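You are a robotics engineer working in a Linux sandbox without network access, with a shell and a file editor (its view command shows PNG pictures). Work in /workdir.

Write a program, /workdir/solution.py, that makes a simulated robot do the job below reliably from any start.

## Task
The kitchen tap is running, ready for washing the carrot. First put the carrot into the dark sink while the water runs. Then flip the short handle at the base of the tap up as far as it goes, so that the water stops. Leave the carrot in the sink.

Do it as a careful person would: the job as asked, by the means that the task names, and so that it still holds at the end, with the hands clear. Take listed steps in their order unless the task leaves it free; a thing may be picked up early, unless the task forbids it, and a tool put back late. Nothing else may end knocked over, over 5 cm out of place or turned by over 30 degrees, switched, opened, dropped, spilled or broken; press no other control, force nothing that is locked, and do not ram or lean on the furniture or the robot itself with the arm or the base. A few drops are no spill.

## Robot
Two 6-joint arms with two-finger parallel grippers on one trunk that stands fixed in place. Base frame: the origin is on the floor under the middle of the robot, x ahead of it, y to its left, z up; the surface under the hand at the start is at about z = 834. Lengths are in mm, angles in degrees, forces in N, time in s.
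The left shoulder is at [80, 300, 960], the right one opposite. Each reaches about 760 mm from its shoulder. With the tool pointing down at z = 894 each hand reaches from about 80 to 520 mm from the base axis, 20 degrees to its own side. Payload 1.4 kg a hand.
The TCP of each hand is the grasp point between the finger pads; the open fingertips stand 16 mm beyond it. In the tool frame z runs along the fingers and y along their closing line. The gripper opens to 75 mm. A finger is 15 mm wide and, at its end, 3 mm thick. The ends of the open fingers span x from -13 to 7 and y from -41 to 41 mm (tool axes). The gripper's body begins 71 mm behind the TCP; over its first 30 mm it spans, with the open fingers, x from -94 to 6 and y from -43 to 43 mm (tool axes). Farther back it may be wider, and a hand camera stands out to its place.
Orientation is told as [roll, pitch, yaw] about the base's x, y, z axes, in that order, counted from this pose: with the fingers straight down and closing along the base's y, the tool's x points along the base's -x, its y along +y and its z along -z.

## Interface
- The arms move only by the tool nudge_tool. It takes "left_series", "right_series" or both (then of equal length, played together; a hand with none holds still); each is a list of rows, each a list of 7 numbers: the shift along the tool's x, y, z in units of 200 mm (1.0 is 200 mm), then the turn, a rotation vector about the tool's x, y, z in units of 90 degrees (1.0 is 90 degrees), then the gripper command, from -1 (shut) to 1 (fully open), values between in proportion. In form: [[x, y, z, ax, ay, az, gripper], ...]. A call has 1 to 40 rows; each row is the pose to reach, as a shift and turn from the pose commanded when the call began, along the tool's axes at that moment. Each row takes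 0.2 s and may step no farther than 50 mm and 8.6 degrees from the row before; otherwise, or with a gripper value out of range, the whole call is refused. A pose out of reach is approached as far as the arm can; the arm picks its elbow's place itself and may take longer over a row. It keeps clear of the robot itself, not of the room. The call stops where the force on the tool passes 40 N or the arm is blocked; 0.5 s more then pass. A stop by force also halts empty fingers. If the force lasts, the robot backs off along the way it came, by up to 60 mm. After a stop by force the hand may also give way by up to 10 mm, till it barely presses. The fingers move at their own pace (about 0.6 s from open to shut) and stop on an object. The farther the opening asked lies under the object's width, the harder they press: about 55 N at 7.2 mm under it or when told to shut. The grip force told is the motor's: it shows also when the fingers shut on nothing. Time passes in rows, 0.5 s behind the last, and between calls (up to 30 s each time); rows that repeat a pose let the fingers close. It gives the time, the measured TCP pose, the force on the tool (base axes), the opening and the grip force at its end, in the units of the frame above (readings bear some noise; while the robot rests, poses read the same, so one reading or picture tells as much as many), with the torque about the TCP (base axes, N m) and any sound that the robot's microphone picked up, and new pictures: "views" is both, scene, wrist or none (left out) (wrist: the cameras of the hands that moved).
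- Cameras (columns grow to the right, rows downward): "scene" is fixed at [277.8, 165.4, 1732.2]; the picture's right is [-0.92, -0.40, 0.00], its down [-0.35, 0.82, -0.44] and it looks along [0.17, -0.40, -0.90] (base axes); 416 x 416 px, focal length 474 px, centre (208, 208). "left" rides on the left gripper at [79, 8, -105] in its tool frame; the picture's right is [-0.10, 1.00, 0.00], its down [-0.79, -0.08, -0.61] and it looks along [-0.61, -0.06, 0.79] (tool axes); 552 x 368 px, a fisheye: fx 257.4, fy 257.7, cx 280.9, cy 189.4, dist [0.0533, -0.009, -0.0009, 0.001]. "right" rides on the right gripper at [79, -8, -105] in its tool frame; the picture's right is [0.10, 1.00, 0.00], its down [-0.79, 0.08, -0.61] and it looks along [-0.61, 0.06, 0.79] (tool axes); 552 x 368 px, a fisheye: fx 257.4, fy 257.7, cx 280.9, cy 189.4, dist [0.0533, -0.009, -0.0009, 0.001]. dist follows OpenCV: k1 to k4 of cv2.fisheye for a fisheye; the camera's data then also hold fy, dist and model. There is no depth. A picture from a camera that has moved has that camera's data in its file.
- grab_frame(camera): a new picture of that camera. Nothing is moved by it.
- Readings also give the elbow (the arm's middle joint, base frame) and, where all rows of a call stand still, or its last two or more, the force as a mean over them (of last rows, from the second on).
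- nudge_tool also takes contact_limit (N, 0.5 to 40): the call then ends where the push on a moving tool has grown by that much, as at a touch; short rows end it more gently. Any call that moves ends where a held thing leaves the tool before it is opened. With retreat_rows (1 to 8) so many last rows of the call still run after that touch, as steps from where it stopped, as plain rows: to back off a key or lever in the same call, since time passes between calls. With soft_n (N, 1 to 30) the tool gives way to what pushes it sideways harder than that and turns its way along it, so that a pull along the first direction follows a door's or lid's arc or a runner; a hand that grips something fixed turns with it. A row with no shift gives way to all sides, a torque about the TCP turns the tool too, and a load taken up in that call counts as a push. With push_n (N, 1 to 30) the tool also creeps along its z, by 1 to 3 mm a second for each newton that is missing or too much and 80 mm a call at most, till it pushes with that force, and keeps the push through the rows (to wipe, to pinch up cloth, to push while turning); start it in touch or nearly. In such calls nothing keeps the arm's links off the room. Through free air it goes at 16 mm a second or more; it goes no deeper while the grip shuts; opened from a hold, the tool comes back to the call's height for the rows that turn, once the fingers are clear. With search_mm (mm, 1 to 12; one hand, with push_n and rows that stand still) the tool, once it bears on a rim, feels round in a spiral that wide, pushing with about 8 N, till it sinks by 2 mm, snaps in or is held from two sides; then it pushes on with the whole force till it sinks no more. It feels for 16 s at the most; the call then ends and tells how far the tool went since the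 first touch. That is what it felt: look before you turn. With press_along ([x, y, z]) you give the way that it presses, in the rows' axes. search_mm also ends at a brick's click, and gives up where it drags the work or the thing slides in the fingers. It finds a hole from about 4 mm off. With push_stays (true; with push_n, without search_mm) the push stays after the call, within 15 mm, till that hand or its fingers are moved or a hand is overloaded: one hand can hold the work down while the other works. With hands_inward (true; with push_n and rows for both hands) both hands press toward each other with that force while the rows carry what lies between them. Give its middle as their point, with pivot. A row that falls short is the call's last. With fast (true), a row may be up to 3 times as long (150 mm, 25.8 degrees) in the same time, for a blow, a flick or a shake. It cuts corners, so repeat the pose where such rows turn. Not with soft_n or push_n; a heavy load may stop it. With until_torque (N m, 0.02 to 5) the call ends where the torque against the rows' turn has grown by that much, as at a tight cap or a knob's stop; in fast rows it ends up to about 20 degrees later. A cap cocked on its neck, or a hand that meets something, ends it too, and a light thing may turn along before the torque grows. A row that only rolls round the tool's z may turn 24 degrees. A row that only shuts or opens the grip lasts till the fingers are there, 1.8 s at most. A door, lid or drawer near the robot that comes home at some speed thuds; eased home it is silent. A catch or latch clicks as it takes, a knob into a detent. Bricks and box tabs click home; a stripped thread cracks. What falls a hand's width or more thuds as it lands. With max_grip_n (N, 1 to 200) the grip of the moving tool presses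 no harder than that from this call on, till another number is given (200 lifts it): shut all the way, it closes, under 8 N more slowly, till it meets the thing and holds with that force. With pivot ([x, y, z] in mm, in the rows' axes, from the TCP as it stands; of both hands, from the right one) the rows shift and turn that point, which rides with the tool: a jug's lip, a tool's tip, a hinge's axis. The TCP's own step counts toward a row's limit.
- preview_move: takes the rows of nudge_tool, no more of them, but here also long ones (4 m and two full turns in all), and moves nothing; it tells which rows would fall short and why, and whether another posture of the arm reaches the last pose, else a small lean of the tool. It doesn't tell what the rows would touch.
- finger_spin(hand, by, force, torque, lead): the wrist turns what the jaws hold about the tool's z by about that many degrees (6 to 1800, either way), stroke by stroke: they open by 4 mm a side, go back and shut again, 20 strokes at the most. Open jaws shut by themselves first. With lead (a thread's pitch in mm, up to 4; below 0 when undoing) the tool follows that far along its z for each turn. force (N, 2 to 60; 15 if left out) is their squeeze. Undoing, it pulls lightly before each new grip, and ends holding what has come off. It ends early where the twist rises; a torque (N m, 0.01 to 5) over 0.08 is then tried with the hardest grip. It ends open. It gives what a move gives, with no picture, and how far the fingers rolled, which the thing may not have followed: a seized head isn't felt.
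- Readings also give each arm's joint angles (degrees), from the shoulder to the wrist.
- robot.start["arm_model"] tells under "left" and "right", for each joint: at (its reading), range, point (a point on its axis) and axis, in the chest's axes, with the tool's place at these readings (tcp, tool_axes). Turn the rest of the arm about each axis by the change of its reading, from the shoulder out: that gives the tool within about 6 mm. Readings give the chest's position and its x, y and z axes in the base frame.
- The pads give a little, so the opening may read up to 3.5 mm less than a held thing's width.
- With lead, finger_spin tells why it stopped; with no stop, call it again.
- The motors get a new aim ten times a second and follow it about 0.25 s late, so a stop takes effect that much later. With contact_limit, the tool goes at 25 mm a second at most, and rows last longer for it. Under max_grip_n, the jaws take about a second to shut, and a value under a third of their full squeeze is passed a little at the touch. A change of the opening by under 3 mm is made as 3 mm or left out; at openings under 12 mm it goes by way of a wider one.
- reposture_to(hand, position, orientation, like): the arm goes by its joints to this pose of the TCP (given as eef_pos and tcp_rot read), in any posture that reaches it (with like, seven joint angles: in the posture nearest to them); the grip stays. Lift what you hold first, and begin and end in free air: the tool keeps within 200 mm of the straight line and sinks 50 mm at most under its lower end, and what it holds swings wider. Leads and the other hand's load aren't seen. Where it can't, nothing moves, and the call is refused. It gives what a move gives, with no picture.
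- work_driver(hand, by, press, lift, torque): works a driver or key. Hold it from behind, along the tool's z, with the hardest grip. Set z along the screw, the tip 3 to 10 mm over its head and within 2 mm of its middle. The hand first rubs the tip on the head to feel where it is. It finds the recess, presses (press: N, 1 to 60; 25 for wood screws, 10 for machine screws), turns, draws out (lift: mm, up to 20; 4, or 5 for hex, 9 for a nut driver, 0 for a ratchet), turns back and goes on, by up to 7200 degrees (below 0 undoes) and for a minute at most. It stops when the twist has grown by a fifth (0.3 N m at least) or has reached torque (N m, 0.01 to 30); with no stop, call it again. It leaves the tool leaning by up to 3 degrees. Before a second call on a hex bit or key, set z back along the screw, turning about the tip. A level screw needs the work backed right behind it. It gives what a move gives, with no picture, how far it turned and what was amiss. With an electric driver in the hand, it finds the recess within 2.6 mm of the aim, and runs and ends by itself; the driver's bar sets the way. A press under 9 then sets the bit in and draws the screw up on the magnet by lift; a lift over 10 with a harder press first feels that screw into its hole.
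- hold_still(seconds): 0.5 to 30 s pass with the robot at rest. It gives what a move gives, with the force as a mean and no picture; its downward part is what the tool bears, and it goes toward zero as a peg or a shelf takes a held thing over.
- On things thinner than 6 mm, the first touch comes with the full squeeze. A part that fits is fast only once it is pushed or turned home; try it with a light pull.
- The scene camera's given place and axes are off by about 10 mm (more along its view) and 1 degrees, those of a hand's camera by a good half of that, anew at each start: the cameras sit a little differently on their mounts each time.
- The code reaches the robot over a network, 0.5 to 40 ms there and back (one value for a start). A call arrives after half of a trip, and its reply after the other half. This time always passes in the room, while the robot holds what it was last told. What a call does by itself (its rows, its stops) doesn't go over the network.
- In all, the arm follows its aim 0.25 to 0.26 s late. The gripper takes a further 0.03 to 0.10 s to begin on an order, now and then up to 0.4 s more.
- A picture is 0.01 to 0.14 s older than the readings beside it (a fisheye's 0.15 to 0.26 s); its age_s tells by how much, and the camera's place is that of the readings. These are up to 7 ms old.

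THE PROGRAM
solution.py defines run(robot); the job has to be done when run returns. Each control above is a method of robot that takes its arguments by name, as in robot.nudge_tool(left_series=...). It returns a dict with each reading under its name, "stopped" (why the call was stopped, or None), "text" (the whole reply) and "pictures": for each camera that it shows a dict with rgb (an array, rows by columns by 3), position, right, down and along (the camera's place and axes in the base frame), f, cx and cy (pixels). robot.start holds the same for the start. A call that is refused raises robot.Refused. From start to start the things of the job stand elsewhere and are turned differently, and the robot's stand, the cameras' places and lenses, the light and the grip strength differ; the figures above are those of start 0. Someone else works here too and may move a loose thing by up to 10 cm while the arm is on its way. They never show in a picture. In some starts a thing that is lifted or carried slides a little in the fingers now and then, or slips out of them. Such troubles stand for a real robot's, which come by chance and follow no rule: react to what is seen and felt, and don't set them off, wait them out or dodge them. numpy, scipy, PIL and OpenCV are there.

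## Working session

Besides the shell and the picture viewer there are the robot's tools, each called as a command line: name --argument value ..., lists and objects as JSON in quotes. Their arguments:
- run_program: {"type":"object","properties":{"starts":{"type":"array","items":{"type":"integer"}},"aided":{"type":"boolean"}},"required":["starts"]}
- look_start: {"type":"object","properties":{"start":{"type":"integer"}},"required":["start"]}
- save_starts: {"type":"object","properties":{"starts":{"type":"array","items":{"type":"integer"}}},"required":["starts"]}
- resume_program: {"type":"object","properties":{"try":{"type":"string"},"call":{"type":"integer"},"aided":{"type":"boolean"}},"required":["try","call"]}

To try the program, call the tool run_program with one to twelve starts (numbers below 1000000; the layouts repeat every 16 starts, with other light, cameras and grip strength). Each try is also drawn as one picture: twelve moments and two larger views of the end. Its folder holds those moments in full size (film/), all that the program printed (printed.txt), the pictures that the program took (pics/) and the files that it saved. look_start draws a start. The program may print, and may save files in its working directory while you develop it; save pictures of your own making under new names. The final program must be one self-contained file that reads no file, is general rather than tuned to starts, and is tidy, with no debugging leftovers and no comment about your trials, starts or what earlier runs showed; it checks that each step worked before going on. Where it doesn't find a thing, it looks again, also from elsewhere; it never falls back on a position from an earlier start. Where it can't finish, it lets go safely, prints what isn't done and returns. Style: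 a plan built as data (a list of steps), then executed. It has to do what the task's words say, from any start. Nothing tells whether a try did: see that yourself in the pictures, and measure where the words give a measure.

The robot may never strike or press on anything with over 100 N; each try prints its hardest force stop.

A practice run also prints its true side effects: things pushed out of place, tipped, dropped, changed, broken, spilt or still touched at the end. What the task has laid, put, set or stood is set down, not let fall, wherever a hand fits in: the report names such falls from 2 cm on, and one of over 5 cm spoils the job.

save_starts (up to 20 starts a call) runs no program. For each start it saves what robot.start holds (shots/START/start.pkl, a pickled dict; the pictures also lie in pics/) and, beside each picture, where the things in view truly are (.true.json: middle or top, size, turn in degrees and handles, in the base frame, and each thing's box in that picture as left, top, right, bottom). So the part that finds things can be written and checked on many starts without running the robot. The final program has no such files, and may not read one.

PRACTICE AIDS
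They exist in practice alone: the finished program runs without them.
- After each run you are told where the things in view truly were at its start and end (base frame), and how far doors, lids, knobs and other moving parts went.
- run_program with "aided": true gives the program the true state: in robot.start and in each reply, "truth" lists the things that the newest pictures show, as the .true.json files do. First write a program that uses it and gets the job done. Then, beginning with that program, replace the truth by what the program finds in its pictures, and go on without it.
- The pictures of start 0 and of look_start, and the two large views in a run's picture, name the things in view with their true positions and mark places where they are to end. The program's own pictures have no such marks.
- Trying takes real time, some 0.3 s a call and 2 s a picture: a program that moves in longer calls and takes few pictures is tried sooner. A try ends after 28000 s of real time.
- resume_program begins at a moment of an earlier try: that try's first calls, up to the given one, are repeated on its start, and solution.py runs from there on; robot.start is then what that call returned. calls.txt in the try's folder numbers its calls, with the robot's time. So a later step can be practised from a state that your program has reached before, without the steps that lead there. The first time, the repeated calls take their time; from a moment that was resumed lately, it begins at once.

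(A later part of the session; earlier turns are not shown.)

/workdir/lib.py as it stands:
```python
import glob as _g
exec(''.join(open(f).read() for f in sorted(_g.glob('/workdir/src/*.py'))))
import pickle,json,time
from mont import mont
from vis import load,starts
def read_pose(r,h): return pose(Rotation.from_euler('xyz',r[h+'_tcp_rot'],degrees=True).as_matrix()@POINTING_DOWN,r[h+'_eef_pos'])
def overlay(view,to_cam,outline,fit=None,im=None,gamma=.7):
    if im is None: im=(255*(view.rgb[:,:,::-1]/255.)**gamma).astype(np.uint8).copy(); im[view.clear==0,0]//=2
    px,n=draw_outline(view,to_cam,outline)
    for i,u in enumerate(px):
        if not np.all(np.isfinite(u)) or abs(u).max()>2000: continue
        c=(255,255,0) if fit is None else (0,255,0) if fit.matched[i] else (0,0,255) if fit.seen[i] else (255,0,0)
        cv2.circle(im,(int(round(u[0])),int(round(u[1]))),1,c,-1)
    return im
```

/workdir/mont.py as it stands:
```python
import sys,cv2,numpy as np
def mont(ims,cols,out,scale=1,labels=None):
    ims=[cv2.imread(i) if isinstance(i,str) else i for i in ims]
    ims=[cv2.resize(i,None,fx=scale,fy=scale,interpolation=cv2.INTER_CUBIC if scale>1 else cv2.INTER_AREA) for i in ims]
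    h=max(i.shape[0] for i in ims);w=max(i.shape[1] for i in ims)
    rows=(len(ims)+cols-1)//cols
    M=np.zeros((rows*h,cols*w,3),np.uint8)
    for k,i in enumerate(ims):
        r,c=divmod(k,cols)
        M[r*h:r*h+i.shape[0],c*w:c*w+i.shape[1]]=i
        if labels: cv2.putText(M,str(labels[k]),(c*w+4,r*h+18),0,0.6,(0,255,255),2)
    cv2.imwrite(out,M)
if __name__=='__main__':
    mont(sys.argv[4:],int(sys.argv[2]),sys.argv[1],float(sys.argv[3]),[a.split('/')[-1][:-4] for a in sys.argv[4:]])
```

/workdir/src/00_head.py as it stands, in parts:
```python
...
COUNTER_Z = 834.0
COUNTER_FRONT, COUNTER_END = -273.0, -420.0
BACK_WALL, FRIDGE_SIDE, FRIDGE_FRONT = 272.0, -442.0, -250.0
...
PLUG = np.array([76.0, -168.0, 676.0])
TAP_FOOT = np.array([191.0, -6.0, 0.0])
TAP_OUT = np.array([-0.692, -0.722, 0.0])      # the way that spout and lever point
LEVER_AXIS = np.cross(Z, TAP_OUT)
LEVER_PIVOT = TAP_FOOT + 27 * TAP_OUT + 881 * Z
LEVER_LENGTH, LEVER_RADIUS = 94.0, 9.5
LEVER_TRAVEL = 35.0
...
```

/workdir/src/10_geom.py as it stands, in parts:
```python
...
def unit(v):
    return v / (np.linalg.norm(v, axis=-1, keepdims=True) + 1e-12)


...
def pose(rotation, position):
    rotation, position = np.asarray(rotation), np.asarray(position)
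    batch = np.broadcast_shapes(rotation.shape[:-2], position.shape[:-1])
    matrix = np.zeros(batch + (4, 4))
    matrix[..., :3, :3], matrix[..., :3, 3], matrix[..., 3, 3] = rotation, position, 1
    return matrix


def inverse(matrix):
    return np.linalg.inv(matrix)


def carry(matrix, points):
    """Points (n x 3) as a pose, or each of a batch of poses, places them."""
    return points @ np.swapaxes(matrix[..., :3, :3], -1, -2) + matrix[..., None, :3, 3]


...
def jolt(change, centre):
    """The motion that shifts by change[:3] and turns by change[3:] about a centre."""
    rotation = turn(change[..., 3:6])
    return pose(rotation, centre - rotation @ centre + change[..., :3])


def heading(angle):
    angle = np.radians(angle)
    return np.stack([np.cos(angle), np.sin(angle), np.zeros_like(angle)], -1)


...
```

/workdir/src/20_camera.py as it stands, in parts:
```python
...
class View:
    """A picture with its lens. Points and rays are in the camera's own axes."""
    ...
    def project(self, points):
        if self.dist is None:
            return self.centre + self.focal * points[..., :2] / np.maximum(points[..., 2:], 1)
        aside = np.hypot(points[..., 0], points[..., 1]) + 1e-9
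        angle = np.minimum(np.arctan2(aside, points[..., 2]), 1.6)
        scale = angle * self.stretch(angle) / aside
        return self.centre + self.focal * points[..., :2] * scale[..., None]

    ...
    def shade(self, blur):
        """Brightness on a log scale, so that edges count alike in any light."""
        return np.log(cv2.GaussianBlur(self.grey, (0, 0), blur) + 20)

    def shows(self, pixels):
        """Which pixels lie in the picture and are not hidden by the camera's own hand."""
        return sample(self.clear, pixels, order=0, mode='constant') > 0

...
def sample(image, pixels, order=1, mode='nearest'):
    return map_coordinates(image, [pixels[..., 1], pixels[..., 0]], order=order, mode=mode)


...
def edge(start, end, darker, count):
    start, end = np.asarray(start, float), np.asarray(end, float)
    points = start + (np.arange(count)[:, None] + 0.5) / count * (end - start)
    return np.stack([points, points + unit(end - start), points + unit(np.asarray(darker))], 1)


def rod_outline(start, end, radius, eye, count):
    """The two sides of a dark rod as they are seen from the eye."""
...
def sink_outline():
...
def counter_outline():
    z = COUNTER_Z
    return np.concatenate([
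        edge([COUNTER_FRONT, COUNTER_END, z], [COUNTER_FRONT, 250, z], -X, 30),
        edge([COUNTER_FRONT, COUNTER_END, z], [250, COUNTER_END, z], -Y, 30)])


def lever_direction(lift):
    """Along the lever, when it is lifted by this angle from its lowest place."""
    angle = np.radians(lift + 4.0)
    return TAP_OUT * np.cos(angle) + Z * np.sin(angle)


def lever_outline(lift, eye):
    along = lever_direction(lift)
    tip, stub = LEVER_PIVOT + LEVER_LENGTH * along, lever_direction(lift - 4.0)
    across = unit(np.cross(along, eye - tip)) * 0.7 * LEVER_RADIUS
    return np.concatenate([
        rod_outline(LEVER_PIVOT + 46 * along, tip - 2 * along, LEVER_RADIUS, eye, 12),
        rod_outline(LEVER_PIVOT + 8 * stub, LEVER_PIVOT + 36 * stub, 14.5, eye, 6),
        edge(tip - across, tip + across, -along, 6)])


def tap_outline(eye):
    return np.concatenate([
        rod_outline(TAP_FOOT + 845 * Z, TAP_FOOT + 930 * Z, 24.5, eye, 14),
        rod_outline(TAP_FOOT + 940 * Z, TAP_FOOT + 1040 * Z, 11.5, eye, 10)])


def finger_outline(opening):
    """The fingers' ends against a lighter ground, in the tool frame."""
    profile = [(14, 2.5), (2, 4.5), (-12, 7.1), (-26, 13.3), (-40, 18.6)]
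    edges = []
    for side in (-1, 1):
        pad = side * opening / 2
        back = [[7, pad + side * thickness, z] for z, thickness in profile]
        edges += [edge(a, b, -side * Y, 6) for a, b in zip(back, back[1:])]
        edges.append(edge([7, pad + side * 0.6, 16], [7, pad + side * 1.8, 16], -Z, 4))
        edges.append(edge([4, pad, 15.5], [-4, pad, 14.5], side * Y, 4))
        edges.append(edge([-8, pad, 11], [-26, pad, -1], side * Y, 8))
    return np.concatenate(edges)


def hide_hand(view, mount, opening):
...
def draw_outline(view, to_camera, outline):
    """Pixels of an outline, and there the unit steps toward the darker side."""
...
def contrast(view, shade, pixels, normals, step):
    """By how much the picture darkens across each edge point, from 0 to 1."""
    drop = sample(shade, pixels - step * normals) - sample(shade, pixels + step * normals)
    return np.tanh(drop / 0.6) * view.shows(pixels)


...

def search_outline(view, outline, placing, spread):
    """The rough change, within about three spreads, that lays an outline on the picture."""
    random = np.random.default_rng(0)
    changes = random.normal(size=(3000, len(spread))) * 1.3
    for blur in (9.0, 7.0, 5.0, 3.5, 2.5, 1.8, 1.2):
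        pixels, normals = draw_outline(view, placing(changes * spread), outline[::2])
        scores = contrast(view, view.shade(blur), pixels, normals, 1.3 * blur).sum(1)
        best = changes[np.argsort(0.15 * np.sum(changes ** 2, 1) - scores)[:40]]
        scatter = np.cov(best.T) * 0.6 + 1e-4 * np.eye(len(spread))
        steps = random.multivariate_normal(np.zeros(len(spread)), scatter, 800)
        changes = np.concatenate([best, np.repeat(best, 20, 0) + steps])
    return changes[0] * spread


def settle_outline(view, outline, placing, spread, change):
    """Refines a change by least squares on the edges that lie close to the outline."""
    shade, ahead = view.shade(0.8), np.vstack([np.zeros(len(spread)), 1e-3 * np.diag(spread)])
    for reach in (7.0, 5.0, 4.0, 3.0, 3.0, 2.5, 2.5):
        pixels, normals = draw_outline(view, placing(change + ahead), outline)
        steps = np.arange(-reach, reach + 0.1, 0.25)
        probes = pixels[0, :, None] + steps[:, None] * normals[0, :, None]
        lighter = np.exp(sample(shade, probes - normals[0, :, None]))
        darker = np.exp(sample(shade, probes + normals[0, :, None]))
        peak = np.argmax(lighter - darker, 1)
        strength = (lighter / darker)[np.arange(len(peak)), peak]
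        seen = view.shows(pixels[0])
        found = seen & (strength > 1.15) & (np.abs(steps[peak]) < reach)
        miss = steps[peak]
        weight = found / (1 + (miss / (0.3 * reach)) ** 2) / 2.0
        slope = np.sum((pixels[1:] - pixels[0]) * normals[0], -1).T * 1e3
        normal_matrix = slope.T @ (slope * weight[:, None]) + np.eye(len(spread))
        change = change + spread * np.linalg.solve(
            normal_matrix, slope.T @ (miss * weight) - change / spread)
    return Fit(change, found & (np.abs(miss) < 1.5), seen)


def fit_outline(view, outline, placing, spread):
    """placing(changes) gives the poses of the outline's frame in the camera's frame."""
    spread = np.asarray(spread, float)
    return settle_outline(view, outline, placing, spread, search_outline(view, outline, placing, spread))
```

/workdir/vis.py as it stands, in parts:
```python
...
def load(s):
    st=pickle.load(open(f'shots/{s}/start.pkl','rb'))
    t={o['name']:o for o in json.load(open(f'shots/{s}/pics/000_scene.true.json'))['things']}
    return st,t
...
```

```bash
cd /workdir; cat > an1.py <<'E'
from lib import *
import sys
ims=[];cal=[]
for run in ('006_start0','006_start9','006_start13'):
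    L=pickle.load(open(f'runs/{run}/log.pkl','rb')); t=pickle.load(open(f'runs/{run}/truth.pkl','rb'))
    K=pose(np.eye(3),[*t['sink']['top'][:2],0]); mounts={}
    for i,l in enumerate(L):
        h=l['cam']; v=View(l['pic']); T=read_pose(l['read'],h); mount=inverse(T)@v.pose
        if l['tag']=='cal':
            o=finger_outline(75); pl=lambda c: inverse(jolt(c,mount[:3,3])@mount)
            f=fit_outline(v,o,pl,[7,7,7,.4,.4,.4]); mounts[h]=inverse(pl(f.change)); print(run,h,'mount',f.change.round(1),f.matched.mean().round(2))
            cal.append(overlay(v,pl(f.change),o,f)[130:290,100:450])
        hide_hand(v,mounts[h],75)
        Tk=inverse(K)@T; eye=(Tk@mounts[h])[:3,3]
        o=np.concatenate([sink_outline(),counter_outline(),tap_outline(eye),lever_outline(0,eye)])
        pl=lambda c: inverse(jolt(c,Tk[:3,3])@Tk@mounts[h])
        f=fit_outline(v,o,pl,[6,6,6,2.5,2.5,2.5])
        print('  ',i,'pos',f.change[:3].round(1),'rot base',f.change[3:].round(1),'tool',(Tk[:3,:3].T@f.change[3:]).round(1),f.matched.sum(),f.seen.sum())
        if run==sys.argv[1]: ims.append(overlay(v,pl(f.change),o,f))
mont([ims[i] for i in (0,1,2,3,4,6,10,11,12,13,14,15,16,17,18,19)],4,'tmp/a.png',.8); mont(cal,3,'tmp/b.png',1.5)
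E
python3 an1.py 006_start13
```

```text
006_start0 right mount [-3.9  9.5 13.   0.1  0.2 -0.1] 0.79
   0 pos [ 2.9 -2.6  2.4] rot base [-1.1  1.5 -1.5] tool [1.2 1.5 1.4] 72 95
   1 pos [1.3 1.3 0.3] rot base [-0.1  1.9 -1.2] tool [0.4 1.9 1.1] 134 138
   2 pos [1.2 2.6 0. ] rot base [-0.2  1.7 -0.9] tool [0.3 1.7 0.8] 94 132
   3 pos [ 3.3 -0.2  3.2] rot base [-0.2  2.  -1.3] tool [-1.4  1.4  1.3] 99 110
   4 pos [2.6 2.7 1.4] rot base [ 0.   2.5 -1. ] tool [2.3 1.  1. ] 58 65
   5 pos [ 2.7 -1.8  4.3] rot base [-0.5  2.3 -1.2] tool [1.6 1.7 1.2] 92 140
   6 pos [ 5.  -2.4 -0.5] rot base [-1.7  2.5 -1.4] tool [ 2.9 -1.   1.3] 72 114
   7 pos [-24.8  -4.4  -0.8] rot base [-1.5  1.6 -1.5] tool [1.8 1.4 1.3] 73 79
   8 pos [ 4.4 -4.8  1.1] rot base [-1.6  1.9 -0.9] tool [-1.5  2.1  0.8] 67 113
006_start0 left mount [-0.1 -6.9  3.4 -0.1  0.2  0.1] 0.85
   9 pos [10.7 -3.8 -5.1] rot base [ 0.8  1.9 -0.5] tool [-0.8  1.9  0.5] 74 86
   10 pos [1.5 5.  0.9] rot base [ 1.5  2.5 -0.3] tool [-0.   2.9  0.3] 185 210
   11 pos [ 1.3  6.  -8. ] rot base [ 1.6  2.3 -0.3] tool [0.1 2.8 0.4] 172 214
   12 pos [  1.4   9.1 -11.2] rot base [1.8 2.4 0.5] tool [-0.4  3.  -0.4] 122 156
   13 pos [  1.5   0.1 -19.7] rot base [ 1.9 -2.7  1.6] tool [-0.9 -2.   2.9] 68 120
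   14 pos [  1.2  -0.7 -15.9] rot base [-0.8  2.5  1.4] tool [-1.3 -1.1 -2.4] 55 93
   15 pos [  6.4   3.2 -14.1] rot base [2.1 2.5 0.4] tool [-3.3 -0.1 -0.3] 56 78
   16 pos [  6.    4.  -14.7] rot base [1.8 2.8 0.6] tool [-3.   1.4 -0.7] 60 83
   17 pos [ -5.5   5.2 -14.9] rot base [1.9 2.2 2.4] tool [-1.1  3.5 -0.8] 132 178
   18 pos [-3.2 13.3 -5.1] rot base [3.7 3.  0.9] tool [4.5 1.8 0.5] 68 125
   19 pos [ 3.5  9.3 -7.3] rot base [ 4.2  2.1 -0.4] tool [4.4 0.4 1.5] 52 112
006_start9 right mount [ 3.8  6.   1.5 -0.2  0.1  0.1] 0.79
   0 pos [ 2.6  0.9 -0.1] rot base [ 1.3 -2.5  2.9] tool [-1.4 -2.5 -2.9] 75 102
   1 pos [0.5 5.1 3.5] rot base [ 0.1 -2.6  2.9] tool [-0.8 -2.6 -2.8] 139 151
   2 pos [1.2 3.  3.2] rot base [-0.2 -2.7  2.9] tool [-0.4 -2.7 -2.9] 106 139
   3 pos [4.3 2.1 2.5] rot base [ 0.5 -2.   2.6] tool [ 1.  -1.8 -2.6] 105 111
   4 pos [2.7 4.1 2.2] rot base [ 0.5 -2.4  2.9] tool [ 0.7 -2.3 -3. ] 121 123
   5 pos [0.7 3.5 3.5] rot base [ 0.8 -2.3  2.7] tool [-1.8 -1.6 -2.6] 119 157
   6 pos [-0.3  5.2  5.2] rot base [ 0.  -1.9  2.4] tool [-1.7  0.  -2.5] 87 127
   7 pos [-0.5  4.6  2.1] rot base [-0.2 -2.8  2.6] tool [-2.2 -1.2 -2.9] 86 111
   8 pos [-1.2  4.4  1.6] rot base [-0.2 -2.7  2.6] tool [-2.1 -1.1 -2.9] 81 100
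006_start9 left mount [-0.9 -2.9  4.6  0.   0.2 -0. ] 0.79
   9 pos [2.5 0.7 1.3] rot base [-1.3 -1.1  1.6] tool [ 1.3 -1.1 -1.7] 72 94
   10 pos [ 0.8 -0.5  4.5] rot base [-1.2 -0.4  1.1] tool [ 0.5 -0.9 -1.4] 184 219
   11 pos [-1.8  2.4  2.9] rot base [-1.4 -0.4  0.7] tool [ 0.2 -1.1 -1.2] 169 212
   12 pos [-3.6  6.4  3.4] rot base [-1.2  0.   0.2] tool [ 0.3 -0.8 -1. ] 118 157
   13 pos [-8.4  1.4  3.8] rot base [-0.8  0.2  0.3] tool [ 0.1 -0.3 -0.8] 89 121
   14 pos [-10.8   0.2   3.4] rot base [-0.5  0.4  1.3] tool [ 0.  -1.2 -0.7] 66 98
   15 pos [6.6 6.9 2.3] rot base [-0.9  1.4 -1.1] tool [-0.2  1.2 -1.5] 56 75
   16 pos [-7.5 -0.   2.8] rot base [-0.6  0.6  0.6] tool [-0.3 -0.4 -0.9] 69 88
   17 pos [-12.5   4.5   2.1] rot base [-1.1 -0.   1.2] tool [-1.1 -0.4 -1. ] 130 173
   18 pos [-6.3  3.3  2.2] rot base [-0.8  0.4  0.8] tool [-0.3  0.7 -0.9] 85 117
   19 pos [-4.2  2.7  1.9] rot base [-0.7  0.4  0.5] tool [-0.3  0.4 -0.8] 71 107
006_start13 right mount [-0.4 -8.7  1.5  0.1  0.2  0.1] 0.8
   0 pos [4.4 0.3 0.7] rot base [-1.9 -3.6  3.2] tool [ 1.8 -3.6 -3.2] 64 85
   1 pos [3.3 1.  4.4] rot base [-3.  -3.   2.4] tool [ 2.3 -3.1 -3. ] 128 134
   2 pos [2.6 1.5 4. ] rot base [-3.4 -2.5  2.5] tool [ 2.9 -2.6 -3.1] 87 88
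   3 pos [6.3 0.7 4.8] rot base [-2.7 -2.4  2.8] tool [ 3.6  0.6 -2.8] 80 81
   4 pos [-0.1  1.   1.3] rot base [-2.9 -1.9  3.2] tool [-0.7 -3.5 -3.1] 64 66
   5 pos [2.7 0.3 2.5] rot base [-2.3 -3.   3.2] tool [ 0.4 -3.7 -3.2] 92 101
   6 pos [1.7 5.4 4.7] rot base [-1.8 -3.   2. ] tool [-2.1 -2.2 -2.7] 89 117
   7 pos [2.7 4.7 1.9] rot base [-2.5 -3.9  1.9] tool [ 1.8 -3.6 -2.9] 65 67
   8 pos [ 7.4 13.9  8.9] rot base [-2.3 -3.1  2. ] tool [ 3.   1.3 -2.8] 66 119
006_start13 left mount [ 7.   7.9 -3.5 -0.5  0.2  0.1] 0.68
   9 pos [3.3 0.9 0.3] rot base [ 0.2 -1.9  4.2] tool [-0.2 -1.9 -4.1] 67 89
   10 pos [-1.4 -1.5  4.7] rot base [-0.8 -1.1  4.3] tool [-1.3 -1.3 -4.1] 194 224
   11 pos [-3.8  2.   3.7] rot base [-2.4 -0.3  3.7] tool [-1.3 -1.4 -4. ] 162 204
   12 pos [-5.5  5.3  3.4] rot base [-2.7  0.9  3.1] tool [-1.3 -1.1 -3.8] 127 155
   13 pos [-4.2  1.4 -0.5] rot base [-3.1 -3.2  1.3] tool [ 2.2 -4.1 -0.5] 77 122
   14 pos [-0.9  5.4  7.1] rot base [-3.   2.9  1. ] tool [-0.1 -0.6 -4.2] 72 96
   15 pos [6.8 6.6 6.6] rot base [-2.9  3.3 -0.3] tool [-0.3  0.7 -4.4] 60 73
   16 pos [-0.9  2.2  0.1] rot base [-3.1 -4.1  1.1] tool [ 3.5 -3.9  0.5] 67 102
   17 pos [-13.2   5.3   2.2] rot base [-3.2  1.4  2.3] tool [-1.7 -0.7 -3.8] 143 174
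   18 pos [-7.   4.5  1.8] rot base [-3.3  2.   1.4] tool [-1.1  0.9 -3.9] 88 122
   19 pos [ 2.7 -5.8 -1.2] rot base [-2.9 -1.1  0.5] tool [-2.8 -0.1 -1.4] 50 111
```

View /workdir/tmp/a.png

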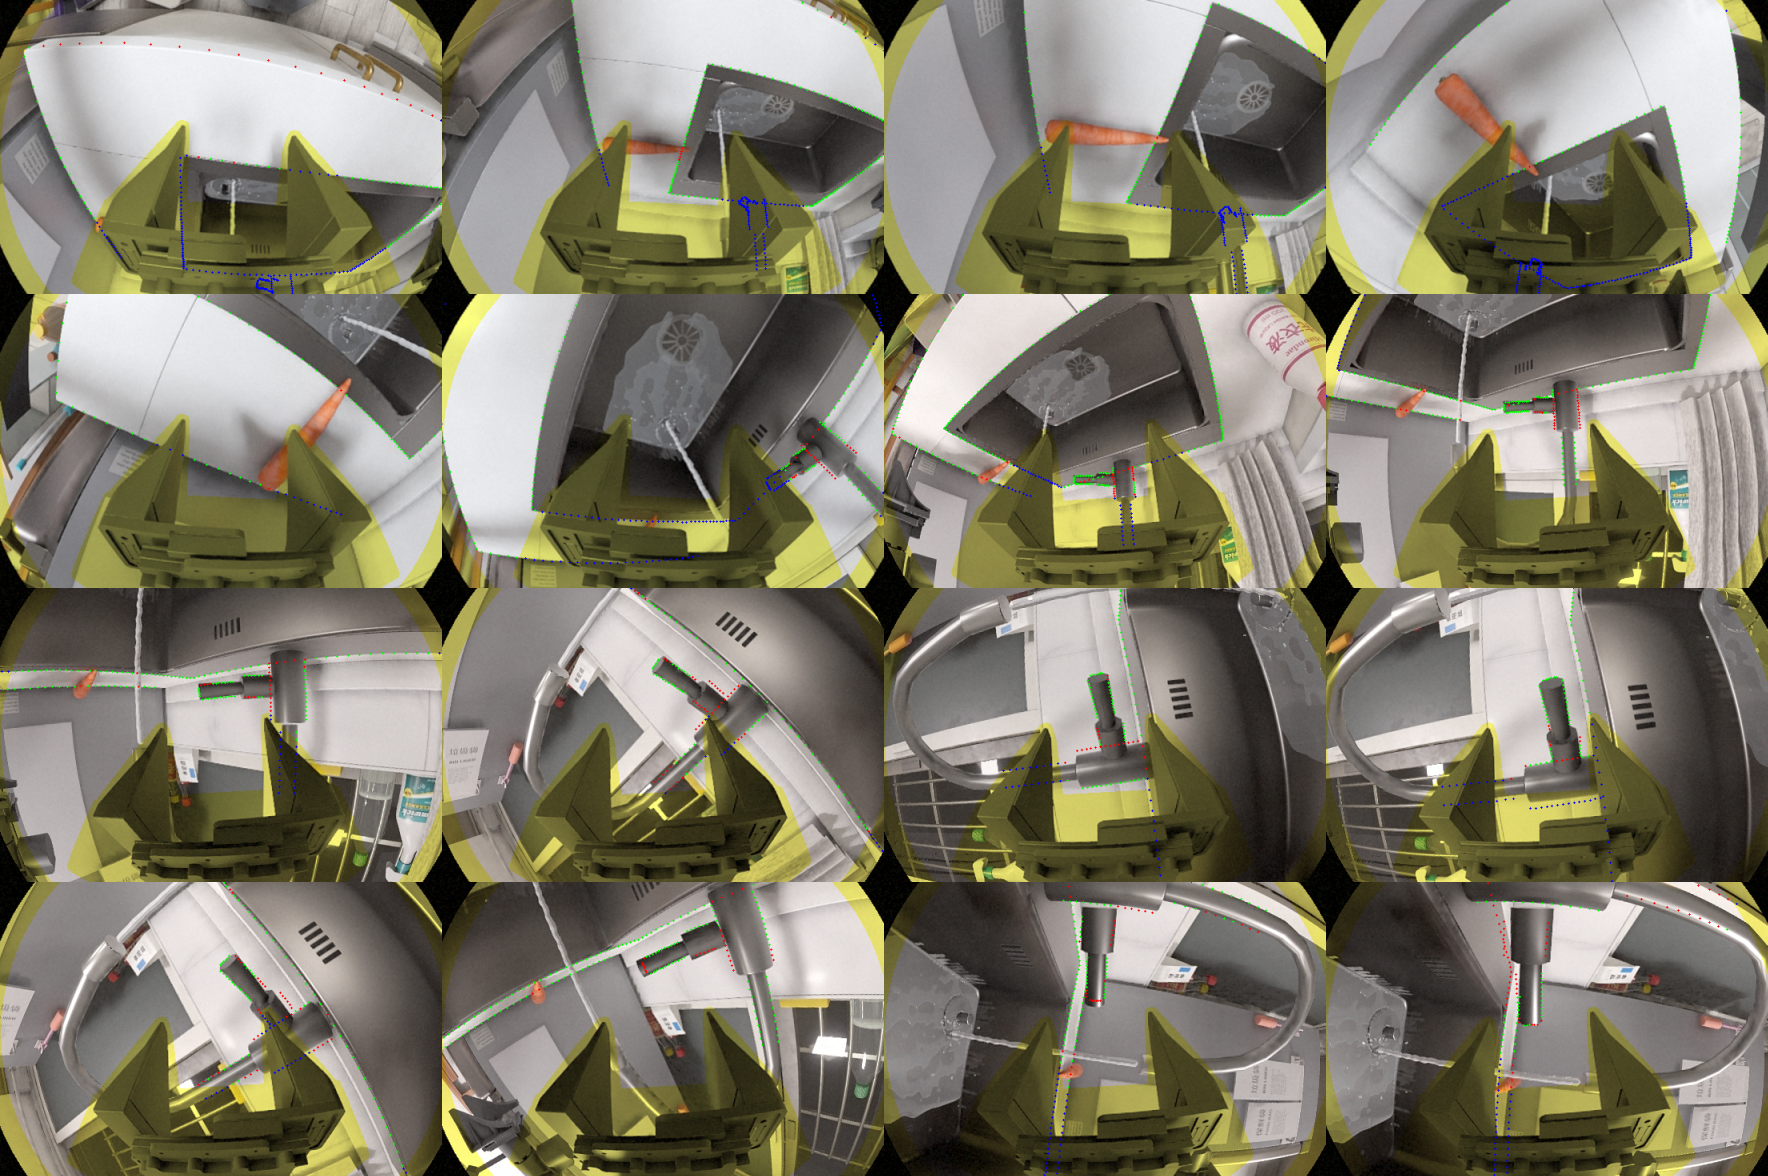

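View /workdir/tmp/b.png

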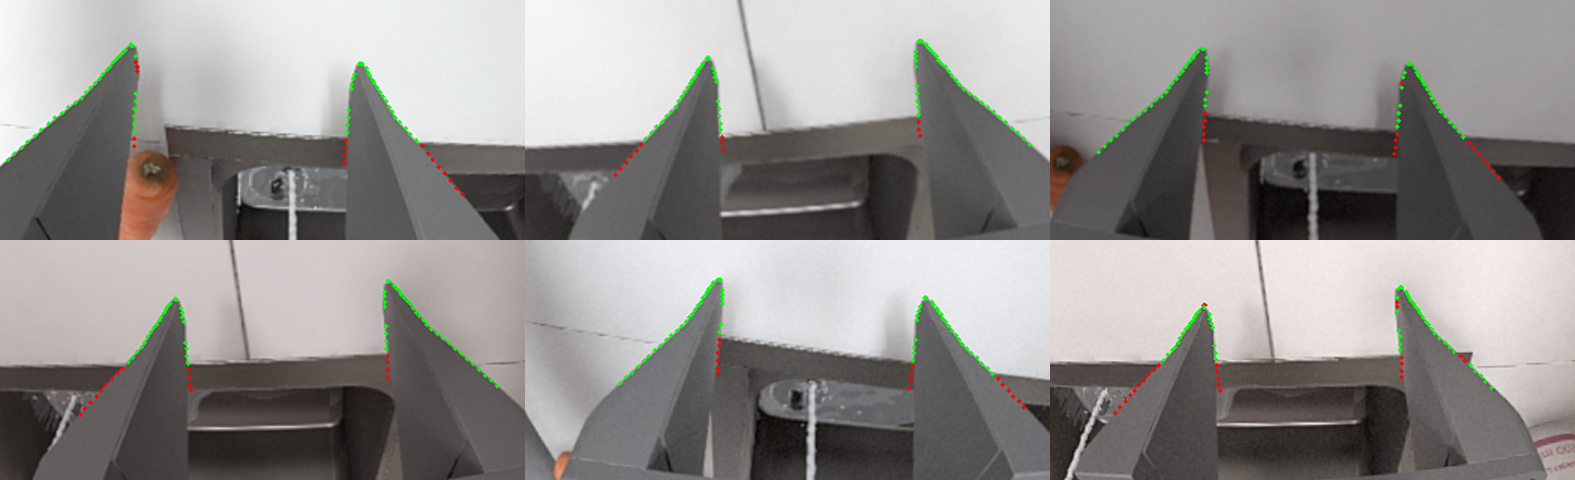

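```bash
cd /workdir; cat > an2.py <<'E'
from lib import *
data=[]
for run in ('006_start0','006_start9','006_start13'):
    L=pickle.load(open(f'runs/{run}/log.pkl','rb')); t=pickle.load(open(f'runs/{run}/truth.pkl','rb'))
    K=pose(np.eye(3),[*t['sink']['top'][:2],0]); mounts={}
    for i,l in enumerate(L):
        h=l['cam']; v=View(l['pic']); T=read_pose(l['read'],h); mount=inverse(T)@v.pose
        if l['tag']=='cal':
            o=finger_outline(75); pl=lambda c: inverse(jolt(c,mount[:3,3])@mount)
            f=fit_outline(v,o,pl,[7,7,7,.4,.4,.4]); mounts[h]=inverse(pl(f.change))
        hide_hand(v,mounts[h],75)
        data.append(dict(v=v,T=inverse(K)@T,m=mounts[h],i=i,run=run))
names='fx fy az rb rs us rl L el z0 es rsp front end zf'.split()
P=np.array([195,-2,-133.8,24.5,14.5,66,9.5,124,4,881,0,11.5,-275,-420,834.])
def model(P,eye):
    fx,fy,az,rb,rs,us,rl,Ln,el,z0,es,rsp,front,end,zf=P
    F=np.array([fx,fy,0]); e=heading(az); piv=F+27*e+z0*Z
    al=e*np.cos(np.radians(el))+Z*np.sin(np.radians(el)); st=e*np.cos(np.radians(es))+Z*np.sin(np.radians(es))
    tip=piv+(Ln-27)*al; to=unit(eye-tip); ac=unit(np.cross(al,to)); dp=unit(to-al*(to@al)); sg=-np.sign(to@al)
    ends=[]
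    for a in (-.6,-.3,0,.3,.6):
        q=tip+rl*(np.sin(a)*ac+sg*np.cos(a)*dp); tg=np.cos(a)*ac-sg*np.sin(a)*dp; ends.append([q,q+tg,q-al])
    return np.concatenate([sink_outline(),edge([front,-420,zf],[front,250,zf],-X,30),edge([-270,end,834],[250,end,834],-Y,30),
        rod_outline(F+845*Z,F+928*Z,rb,eye,14),rod_outline(F+945*Z,F+1040*Z,rsp,eye,10),
        rod_outline(piv+48*al,tip-3*al,rl,eye,12),rod_outline(piv+12*st,piv+34*st,rs,eye,6),np.array(ends)])
sp=np.array([8,8,8,2.5,2.5,2.5])
for D in data:
    D['pl']=lambda c,D=D: inverse(jolt(c,D['T'][:3,3])@D['T']@D['m'])
    D['c']=fit_outline(D['v'],model(P,(D['T']@D['m'])[:3,3]),D['pl'],sp).change
for it in range(10):
    H=np.eye(len(P))*1e-2; b=np.zeros(len(P)); tot=0
    for D in data:
        v=D['v']; eye=inverse(D['pl'](D['c']))[:3,3]; o=model(P,eye)
        f=settle_outline(v,o,D['pl'],sp,D['c']); D['c']=c=f.change; D['f']=f; tot+=f.matched.sum()
        px,n=draw_outline(v,D['pl'](c),o); reach=6 if it<4 else 3; steps=np.arange(-reach,reach+.1,.25); pr=px[:,None]+steps[:,None]*n[:,None]
        g=np.exp(v.shade(.8)); a=sample(g,pr-n[:,None]); d=sample(g,pr+n[:,None]); k=np.argmax(a-d,1); r=steps[k]
        w=v.shows(px)*((a/d)[np.arange(len(k)),k]>1.15)*(abs(r)<reach)/(1+(r/(.3*reach))**2)/2
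        J=np.stack([((draw_outline(v,D['pl'](c+e*1e-3),o)[0]-px)*n).sum(1)*1e3 for e in np.eye(6)],1)
        Kk=np.stack([((draw_outline(v,D['pl'](c),model(P+e*1e-3,eye))[0]-px)*n).sum(1)*1e3 for e in np.eye(len(P))],1)
        Ai=np.linalg.inv(J.T@(J*w[:,None])+np.diag(1/sp**2)); B=Kk.T@(J*w[:,None])
        H+=Kk.T@(Kk*w[:,None])-B@Ai@B.T; b+=Kk.T@(w*r)-B@Ai@(J.T@(w*r)-c/sp**2)
    P=P+np.linalg.solve(H,b)
    if it%3==0: print(tot,dict(zip(names,P.round(1).tolist())))
print(np.sqrt(np.diag(np.linalg.inv(H))).round(2))
ims=[]
for D in data:
    if D['i']>=10:
        print(D['run'],D['i'],D['c'].round(1),D['f'].matched.sum(),D['f'].seen.sum())
        if D['run']=='006_start0' and D['i'] in (11,12,13,14,17,18): ims.append(overlay(D['v'],D['pl'](D['c']),model(P,inverse(D['pl'](D['c']))[:3,3]),D['f'])[:260])
mont(ims,3,'tmp/a.png',1)
E
python3 an2.py
```

```text
5713 {'fx': 193.1, 'fy': -6.2, 'az': -134.5, 'rb': 23.0, 'rs': 15.0, 'us': 66.0, 'rl': 9.5, 'L': 122.3, 'el': 3.3, 'z0': 880.9, 'es': 2.3, 'rsp': 11.1, 'front': -274.4, 'end': -418.8, 'zf': 828.8}
6341 {'fx': 191.2, 'fy': -7.1, 'az': -134.2, 'rb': 22.2, 'rs': 15.0, 'us': 66.0, 'rl': 9.5, 'L': 121.5, 'el': 3.2, 'z0': 880.9, 'es': 3.0, 'rsp': 10.8, 'front': -274.5, 'end': -418.4, 'zf': 827.3}
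6342 {'fx': 191.6, 'fy': -7.1, 'az': -134.2, 'rb': 22.2, 'rs': 15.0, 'us': 66.0, 'rl': 9.5, 'L': 121.6, 'el': 3.4, 'z0': 880.6, 'es': 3.2, 'rsp': 10.8, 'front': -274.1, 'end': -418.6, 'zf': 828.2}
6340 {'fx': 191.6, 'fy': -7.1, 'az': -134.1, 'rb': 22.2, 'rs': 15.0, 'us': 66.0, 'rl': 9.5, 'L': 121.6, 'el': 3.4, 'z0': 880.6, 'es': 3.3, 'rsp': 10.8, 'front': -274.1, 'end': -418.6, 'zf': 828.2}
[ 0.54  0.32  0.28  0.09  0.08 10.    0.06  0.41  0.18  0.27  0.52  0.09
  0.33  0.56  0.75]
006_start0 10 [ 1.6  4.7  1.   1.6  2.5 -0.3] 199 209
006_start0 11 [ 0.8  4.8 -7.7  1.8  2.4 -0.3] 198 212
006_start0 12 [  3.5   5.6 -12.2   1.8   2.3   0.3] 137 153
006_start0 13 [  6.4   1.5 -20.5   1.8  -2.9   0.4] 80 116
006_start0 14 [  9.2   2.  -15.1   1.8   2.4  -0.4] 82 91
006_start0 15 [ 11.6   4.8 -15.5   1.9   2.4  -0.1] 65 78
006_start0 16 [ 10.    4.7 -16.    1.8   2.5   0.1] 76 84
006_start0 17 [  7.8   4.1 -15.5   1.8   2.4  -0.1] 145 175
006_start0 18 [ 4.3 12.2 -7.2  3.7  2.3 -1.2] 70 125
006_start0 19 [-7.7 21.8 -9.1  3.   2.1  1.1] 71 119
006_start9 10 [ 0.9 -1.7  5.7 -1.  -0.3  1.1] 201 218
006_start9 11 [-3.2  0.8  3.1 -1.3 -0.5  0.9] 193 212
006_start9 12 [-1.6  2.3  2.3 -1.2 -0.1  0.4] 133 153
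006_start9 13 [-1.8  0.1  3.  -0.8  0.2  0. ] 97 117
006_start9 14 [-2.3  2.5  2.  -0.7  0.3 -0.4] 84 94
006_start9 15 [-0.8  5.3  1.5 -0.5  0.3 -0. ] 65 75
006_start9 16 [-2.3  1.2  1.6 -0.7  0.4 -0.2] 81 89
006_start9 17 [-1.6  2.8  1.3 -1.2  0.2 -0.6] 154 173
006_start9 18 [-1.1  2.5  0.8 -0.9  0.2 -0.8] 99 117
006_start9 19 [-1.3  2.7  0.7 -0.8  0.2 -0.6] 85 107
006_start13 10 [-1.2 -2.4  5.7 -0.6 -1.   4.3] 209 222
006_start13 11 [-22.8  17.7  15.   -1.6   0.3   2.1] 165 224
006_start13 12 [-3.7  2.   2.7 -2.7  0.9  2.9] 144 154
006_start13 13 [-6.3 -0.7 -2.5 -3.2 -3.8  1.5] 85 122
006_start13 14 [-3.6  2.8  6.1 -2.7  2.1  0.5] 83 95
006_start13 15 [-2.   4.7  5.8 -2.6  2.2  1.1] 64 71
006_start13 16 [-4.7 -1.3 -1.7 -3.  -4.8  2.5] 78 101
006_start13 17 [-3.2  3.   1.6 -3.3  1.6  0.8] 162 173
006_start13 18 [-3.   4.1  0.2 -3.4  1.6 -0. ] 103 122
006_start13 19 [-3.1  3.9 -0.1 -3.3  1.6 -0.3] 93 114
```

View /workdir/tmp/a.png

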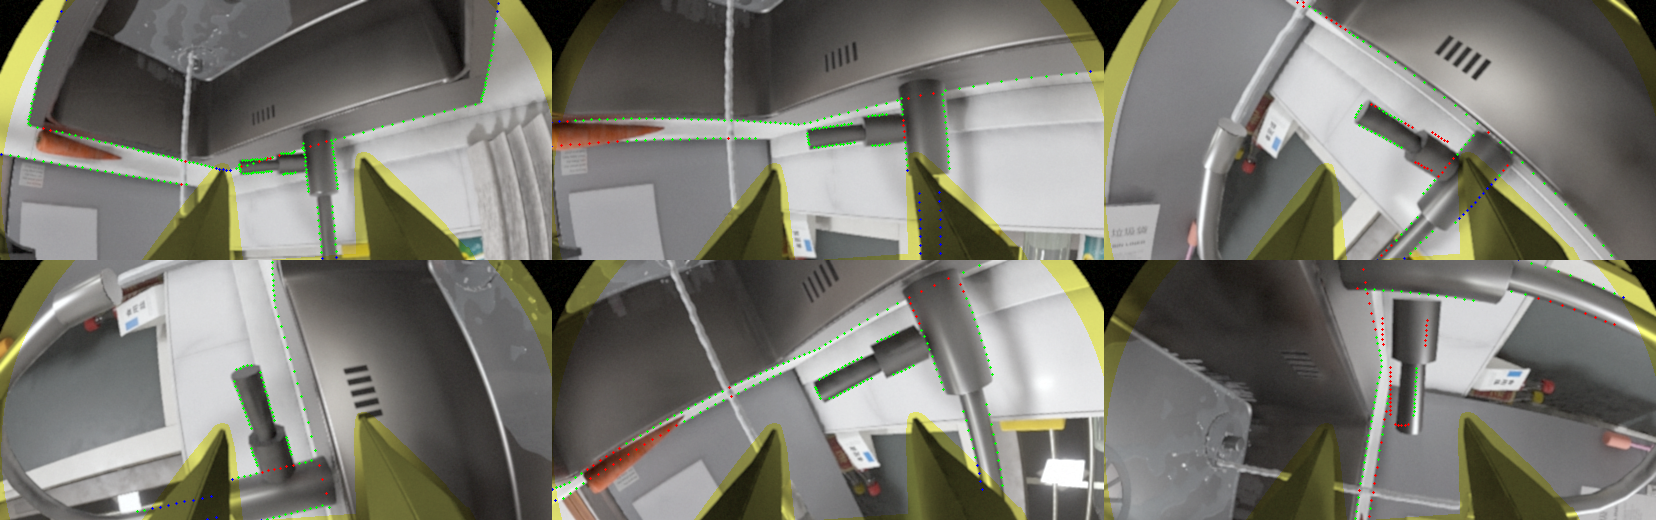

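```bash
cd /workdir; python3 - <<'E'
import re
p='src/00_head.py'; s=open(p).read()
s=s.replace("COUNTER_FRONT, COUNTER_END = -273.0, -420.0","COUNTER_FRONT, COUNTER_END = -274.0, -419.0")
s=s.replace("[191.0, -6.0, 0.0]","[191.5, -6.8, 0.0]").replace("[-0.692, -0.722, 0.0]","[-0.696, -0.718, 0.0]").replace("94.0, 9.5","94.5, 9.5")
open(p,'w').write(s)
p='src/20_camera.py'; s=open(p).read()
s=s.replace("edge([COUNTER_FRONT, COUNTER_END, z], [COUNTER_FRONT, 250, z], -X, 30)","edge([COUNTER_FRONT, COUNTER_END, z - 6], [COUNTER_FRONT, 250, z - 6], -X, 30)")
s=s.replace("lift + 4.0","lift + 3.3")
a=s.index("def lever_outline"); b=s.index("def finger_outline")
s=s[:a]+'''def lever_outline(lift, eye):
    along = lever_direction(lift)
    tip = LEVER_PIVOT + LEVER_LENGTH * along
    across = unit(np.cross(along, eye - tip))
    bulge = np.cross(across, along) * -np.sign(np.dot(eye - tip, along))
    rim = [tip + LEVER_RADIUS * (np.sin(a) * across + np.cos(a) * bulge) for a in (-0.7, 0, 0.7)]
    return np.concatenate([
        rod_outline(LEVER_PIVOT + 48 * along, tip - 3 * along, LEVER_RADIUS, eye, 12),
        rod_outline(LEVER_PIVOT + 12 * along, LEVER_PIVOT + 34 * along, 15.0, eye, 6),
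        edge(rim[0], rim[1], -along, 3), edge(rim[1], rim[2], -along, 3)])


def tap_outline(eye):
    return np.concatenate([
        rod_outline(TAP_FOOT + 845 * Z, TAP_FOOT + 928 * Z, 22.2, eye, 14),
        rod_outline(TAP_FOOT + 945 * Z, TAP_FOOT + 1040 * Z, 10.8, eye, 10)])


'''+s[b:]
a=s.index("def search_outline"); b=s.index("def settle_outline")
s=s[:a]+'''def search_outline(view, outline, placing, spread, widest_blur, random):
    """The rough change, within about three spreads, that lays an outline on the picture."""
    changes = random.normal(size=(2500, len(spread))) * 1.2
    for blur in np.geomspace(widest_blur, 1.2, 7):
        pixels, normals = draw_outline(view, placing(changes * spread), outline[::2])
        scores = contrast(view, view.shade(blur), pixels, normals, 1.3 * blur).sum(1)
        best = changes[np.argsort(0.15 * np.sum(changes ** 2, 1) - scores)[:30]]
        scatter = np.cov(best.T) * 0.6 + 1e-3 * np.eye(len(spread))
        steps = random.multivariate_normal(np.zeros(len(spread)), scatter, 600)
        changes = np.concatenate([best, np.repeat(best, 20, 0) + steps])
    return changes[0] * spread


'''+s[b:]
a=s.index("    spread = np.asarray(spread, float)")
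s=s[:a]+'''    spread, random = np.asarray(spread, float), np.random.default_rng(0)
    guesses = [search_outline(view, outline, placing, spread, blur, random) for blur in (9, 6, 4, 3, 2.5)]
    fits = [settle_outline(view, outline, placing, spread, guess) for guess in [0 * spread] + guesses]
    return max(fits, key=lambda fit: fit.matched.sum() - 0.4 * np.sum((fit.change / spread) ** 2))


'''
open(p,'w').write(s)
E
cat > an3.py <<'E'
from lib import *
ims=[]
for run in ('006_start0','006_start9','006_start13'):
    L=pickle.load(open(f'runs/{run}/log.pkl','rb')); t=pickle.load(open(f'runs/{run}/truth.pkl','rb'))
    K=pose(np.eye(3),[*t['sink']['top'][:2],0]); mounts={}
    for i,l in enumerate(L):
        h=l['cam']; v=View(l['pic']); T=read_pose(l['read'],h); mount=inverse(T)@v.pose
        if l['tag']=='cal':
            o=finger_outline(75); pl=lambda c: inverse(jolt(c,mount[:3,3])@mount)
            f=fit_outline(v,o,pl,[7,7,7,.4,.4,.4]); mounts[h]=inverse(pl(f.change))
        hide_hand(v,mounts[h],75)
        Tk=inverse(K)@T; eye=(Tk@mounts[h])[:3,3]
        o=np.concatenate([sink_outline(),counter_outline(),tap_outline(eye),lever_outline(0,eye)])
        pl=lambda c: inverse(jolt(c,Tk[:3,3])@Tk@mounts[h])
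        t0=time.time(); f=fit_outline(v,o,pl,[8,8,8,2.5,2.5,2.5])
        if i>5: print('  ',i,f.change.round(1),f.matched.sum(),f.seen.sum(),round(time.time()-t0,1))
        if i in (2,3,4):
            c=np.array(t['carrot']['centre'])-K[:3,3]; e=heading(t['carrot']['yaw']); n=np.cross(Z,e)
            d=unit(c-eye); n=unit(np.cross(d,e))
            U,V=np.meshgrid(np.arange(-100,100,.4),np.arange(-30,30,.4))
            uv=v.project(carry(pl(f.change),(c+U[...,None]*e+V[...,None]*n).reshape(-1,3))).reshape(U.shape+(2,)).astype(np.float32)
            im=cv2.remap(v.rgb[:,:,::-1],uv[...,0],uv[...,1],cv2.INTER_CUBIC)
            for u in range(0,500,50): cv2.line(im,(u,0),(u,150),(0,150,0),1)
            for u in (25,50,75,100,125): cv2.line(im,(0,u),(500,u),(0,150,0),1)
            ims.append(im)
mont(ims,3,'tmp/a.png')
E
python3 an3.py
```

```text
   6 [ 2.8 -5.9 -3.6 -1.5  1.9 -1.4] 93 114 2.0
   7 [-24.8  -5.3  -1.1  -1.4   1.6  -1.6] 76 79 1.9
   8 [ 1.  -7.3 -2.5 -1.3  1.  -1.4] 83 112 2.2
   9 [ 8.5 -1.4 -2.3  1.   2.  -0.3] 74 88 2.0
   10 [ 1.4  4.8  0.8  1.6  2.5 -0.3] 201 210 1.9
   11 [ 1.   5.1 -7.8  1.7  2.4 -0.3] 200 213 2.3
   12 [  3.3   5.9 -12.1   1.8   2.3   0.3] 138 154 2.1
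   13 [ -2.3  -1.1 -22.    1.9  -3.4   1.9] 81 122 2.2
   14 [  9.3   2.6 -14.7   1.8   2.5  -0.6] 81 92 2.2
   15 [ 11.7   5.3 -15.1   2.    2.5  -0.3] 65 78 2.1
   16 [  2.5   0.7 -15.7   1.8   2.4   2.2] 78 84 2.4
   17 [  7.7   4.3 -15.2   1.9   2.4  -0.1] 146 176 2.1
   18 [ 11.3   2.4 -15.6   2.2   2.2  -0.2] 102 124 2.2
   19 [ 12.6   2.7 -15.9   2.2   2.2  -0.9] 90 112 2.1
   6 [-2.   2.1  2.5 -0.1 -2.6  2.5] 113 128 2.3
   7 [-0.3  3.8  2.2 -0.1 -2.7  2.5] 100 110 2.2
   8 [-1.1  3.2  1.4 -0.1 -2.7  2.6] 95 105 2.2
   9 [ 9.2 -4.7 -4.  -1.8 -0.8  1. ] 73 93 2.2
   10 [ 0.9 -1.4  5.4 -1.1 -0.3  1.1] 202 219 2.1
   11 [-2.8  1.1  3.  -1.3 -0.5  0.8] 194 213 2.2
   12 [-1.6  2.6  2.6 -1.2 -0.   0.3] 133 153 2.2
   13 [-1.5  0.1  3.5 -0.8  0.4  0.1] 101 118 2.2
   14 [-2.3  3.1  2.4 -0.6  0.4 -0.5] 86 95 2.5
   15 [-1.2  5.9  1.9 -0.5  0.4 -0.2] 67 76 2.3
   16 [-2.4  1.6  2.  -0.7  0.5 -0.3] 82 90 2.6
   17 [-1.6  3.1  1.7 -1.1  0.2 -0.6] 156 173 2.4
   18 [-0.9  2.8  1.2 -0.8  0.3 -0.9] 99 118 2.5
   19 [-1.2  3.2  1.  -0.7  0.2 -0.9] 84 108 2.1
   6 [-0.   3.1  1.9 -2.4 -3.9  2.1] 102 115 2.2
   7 [-25.    4.    1.9  -2.4  -3.9   1.9] 78 83 2.2
   8 [ 2.7  8.5  4.4 -2.4 -4.3  1.8] 87 119 1.9
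   9 [10.8 -5.4 -6.1 -0.4 -1.5  3.5] 70 88 1.2
   10 [-1.4 -2.2  5.4 -0.6 -1.   4.3] 209 224 1.1
   11 [-4.7  1.6  4.  -2.3 -0.2  3.7] 192 205 1.3
   12 [-3.7  2.4  2.9 -2.7  0.9  2.9] 144 155 2.2
   13 [-6.7  0.1 -2.5 -3.2 -3.7  1.3] 87 123 2.1
   14 [-3.5  3.2  6.4 -2.6  2.2  0.5] 84 96 2.1
   15 [-2.   5.1  6.1 -2.5  2.2  1. ] 65 73 2.2
   16 [-4.6 -0.9 -1.3 -3.  -4.7  2.4] 80 103 2.3
   17 [-3.1  3.6  1.9 -3.2  1.6  0.7] 165 174 2.0
   18 [-2.9  4.2  0.7 -3.3  1.7 -0. ] 104 123 2.2
   19 [-2.8  4.2  0.2 -3.2  1.6 -0.5] 91 117 2.3
```

View /workdir/tmp/a.png

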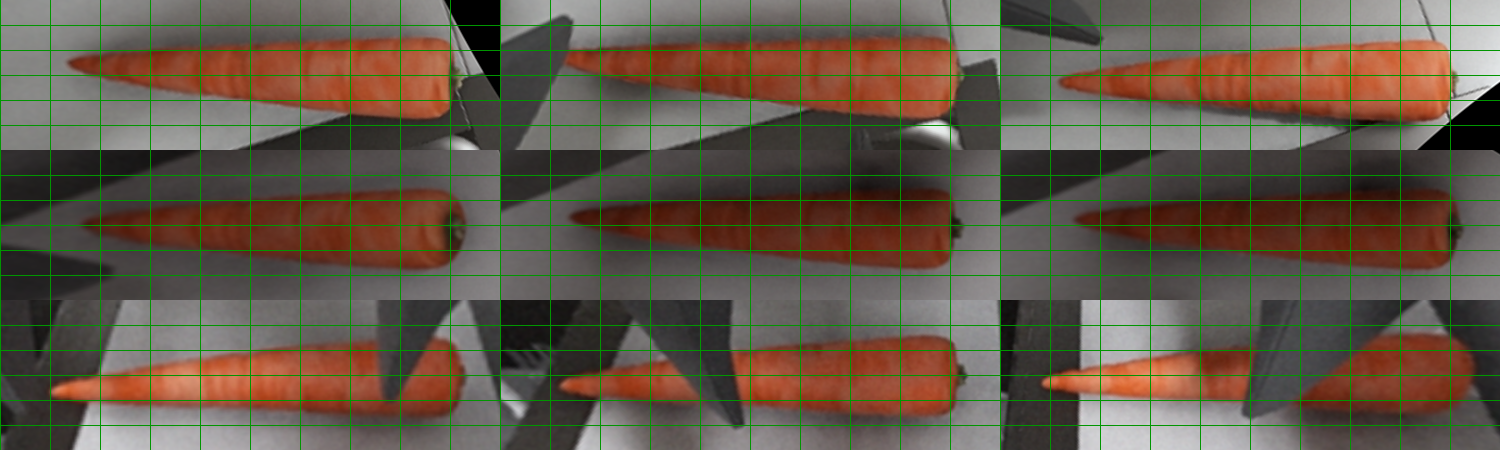

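```bash
cd /workdir; cat > an4.py <<'E'
from lib import *
ims=[]
for run,ii,guess in (('006_start0',7,[2,-5,-1,-1.4,1.6,-1.5]),('006_start0',13,[6,4,-14,1.8,2.4,0]),('006_start13',16,[-3,3,4,-2.7,2,1])):
    L=pickle.load(open(f'runs/{run}/log.pkl','rb')); t=pickle.load(open(f'runs/{run}/truth.pkl','rb'))
    K=pose(np.eye(3),[*t['sink']['top'][:2],0]); mounts={}
    for i,l in enumerate(L):
        h=l['cam']; v=View(l['pic']); T=read_pose(l['read'],h); mount=inverse(T)@v.pose
        if l['tag']=='cal':
            o=finger_outline(75); pl=lambda c: inverse(jolt(c,mount[:3,3])@mount)
            f=fit_outline(v,o,pl,[7,7,7,.4,.4,.4]); mounts[h]=inverse(pl(f.change))
        if i!=ii: continue
        hide_hand(v,mounts[h],75)
        Tk=inverse(K)@T; eye=(Tk@mounts[h])[:3,3]
        o=np.concatenate([sink_outline(),counter_outline(),tap_outline(eye),lever_outline(0,eye)])
        pl=lambda c: inverse(jolt(c,Tk[:3,3])@Tk@mounts[h])
        sp=np.array([8,8,8,2.5,2.5,2.5])
        for f in (fit_outline(v,o,pl,sp),settle_outline(v,o,pl,sp,np.array(guess,float))):
            print(f.change.round(1),f.matched.sum(),f.seen.sum()); ims.append(overlay(v,pl(f.change),o,f)[:300])
mont(ims[::2]+ims[1::2],3,'tmp/a.png')
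E
python3 an4.py
```

```text
[-24.8  -5.3  -1.1  -1.4   1.6  -1.6] 76 79
[ 2.1 -4.9 -0.8 -1.5  1.6 -1.4] 58 59
[ -2.3  -1.1 -22.    1.9  -3.4   1.9] 81 122
[  7.5   1.7 -14.1   1.8   2.2   0.2] 86 118
[-4.6 -0.9 -1.3 -3.  -4.7  2.4] 80 103
[-2.8  2.   5.5 -2.8  2.4  1.3] 95 104
```

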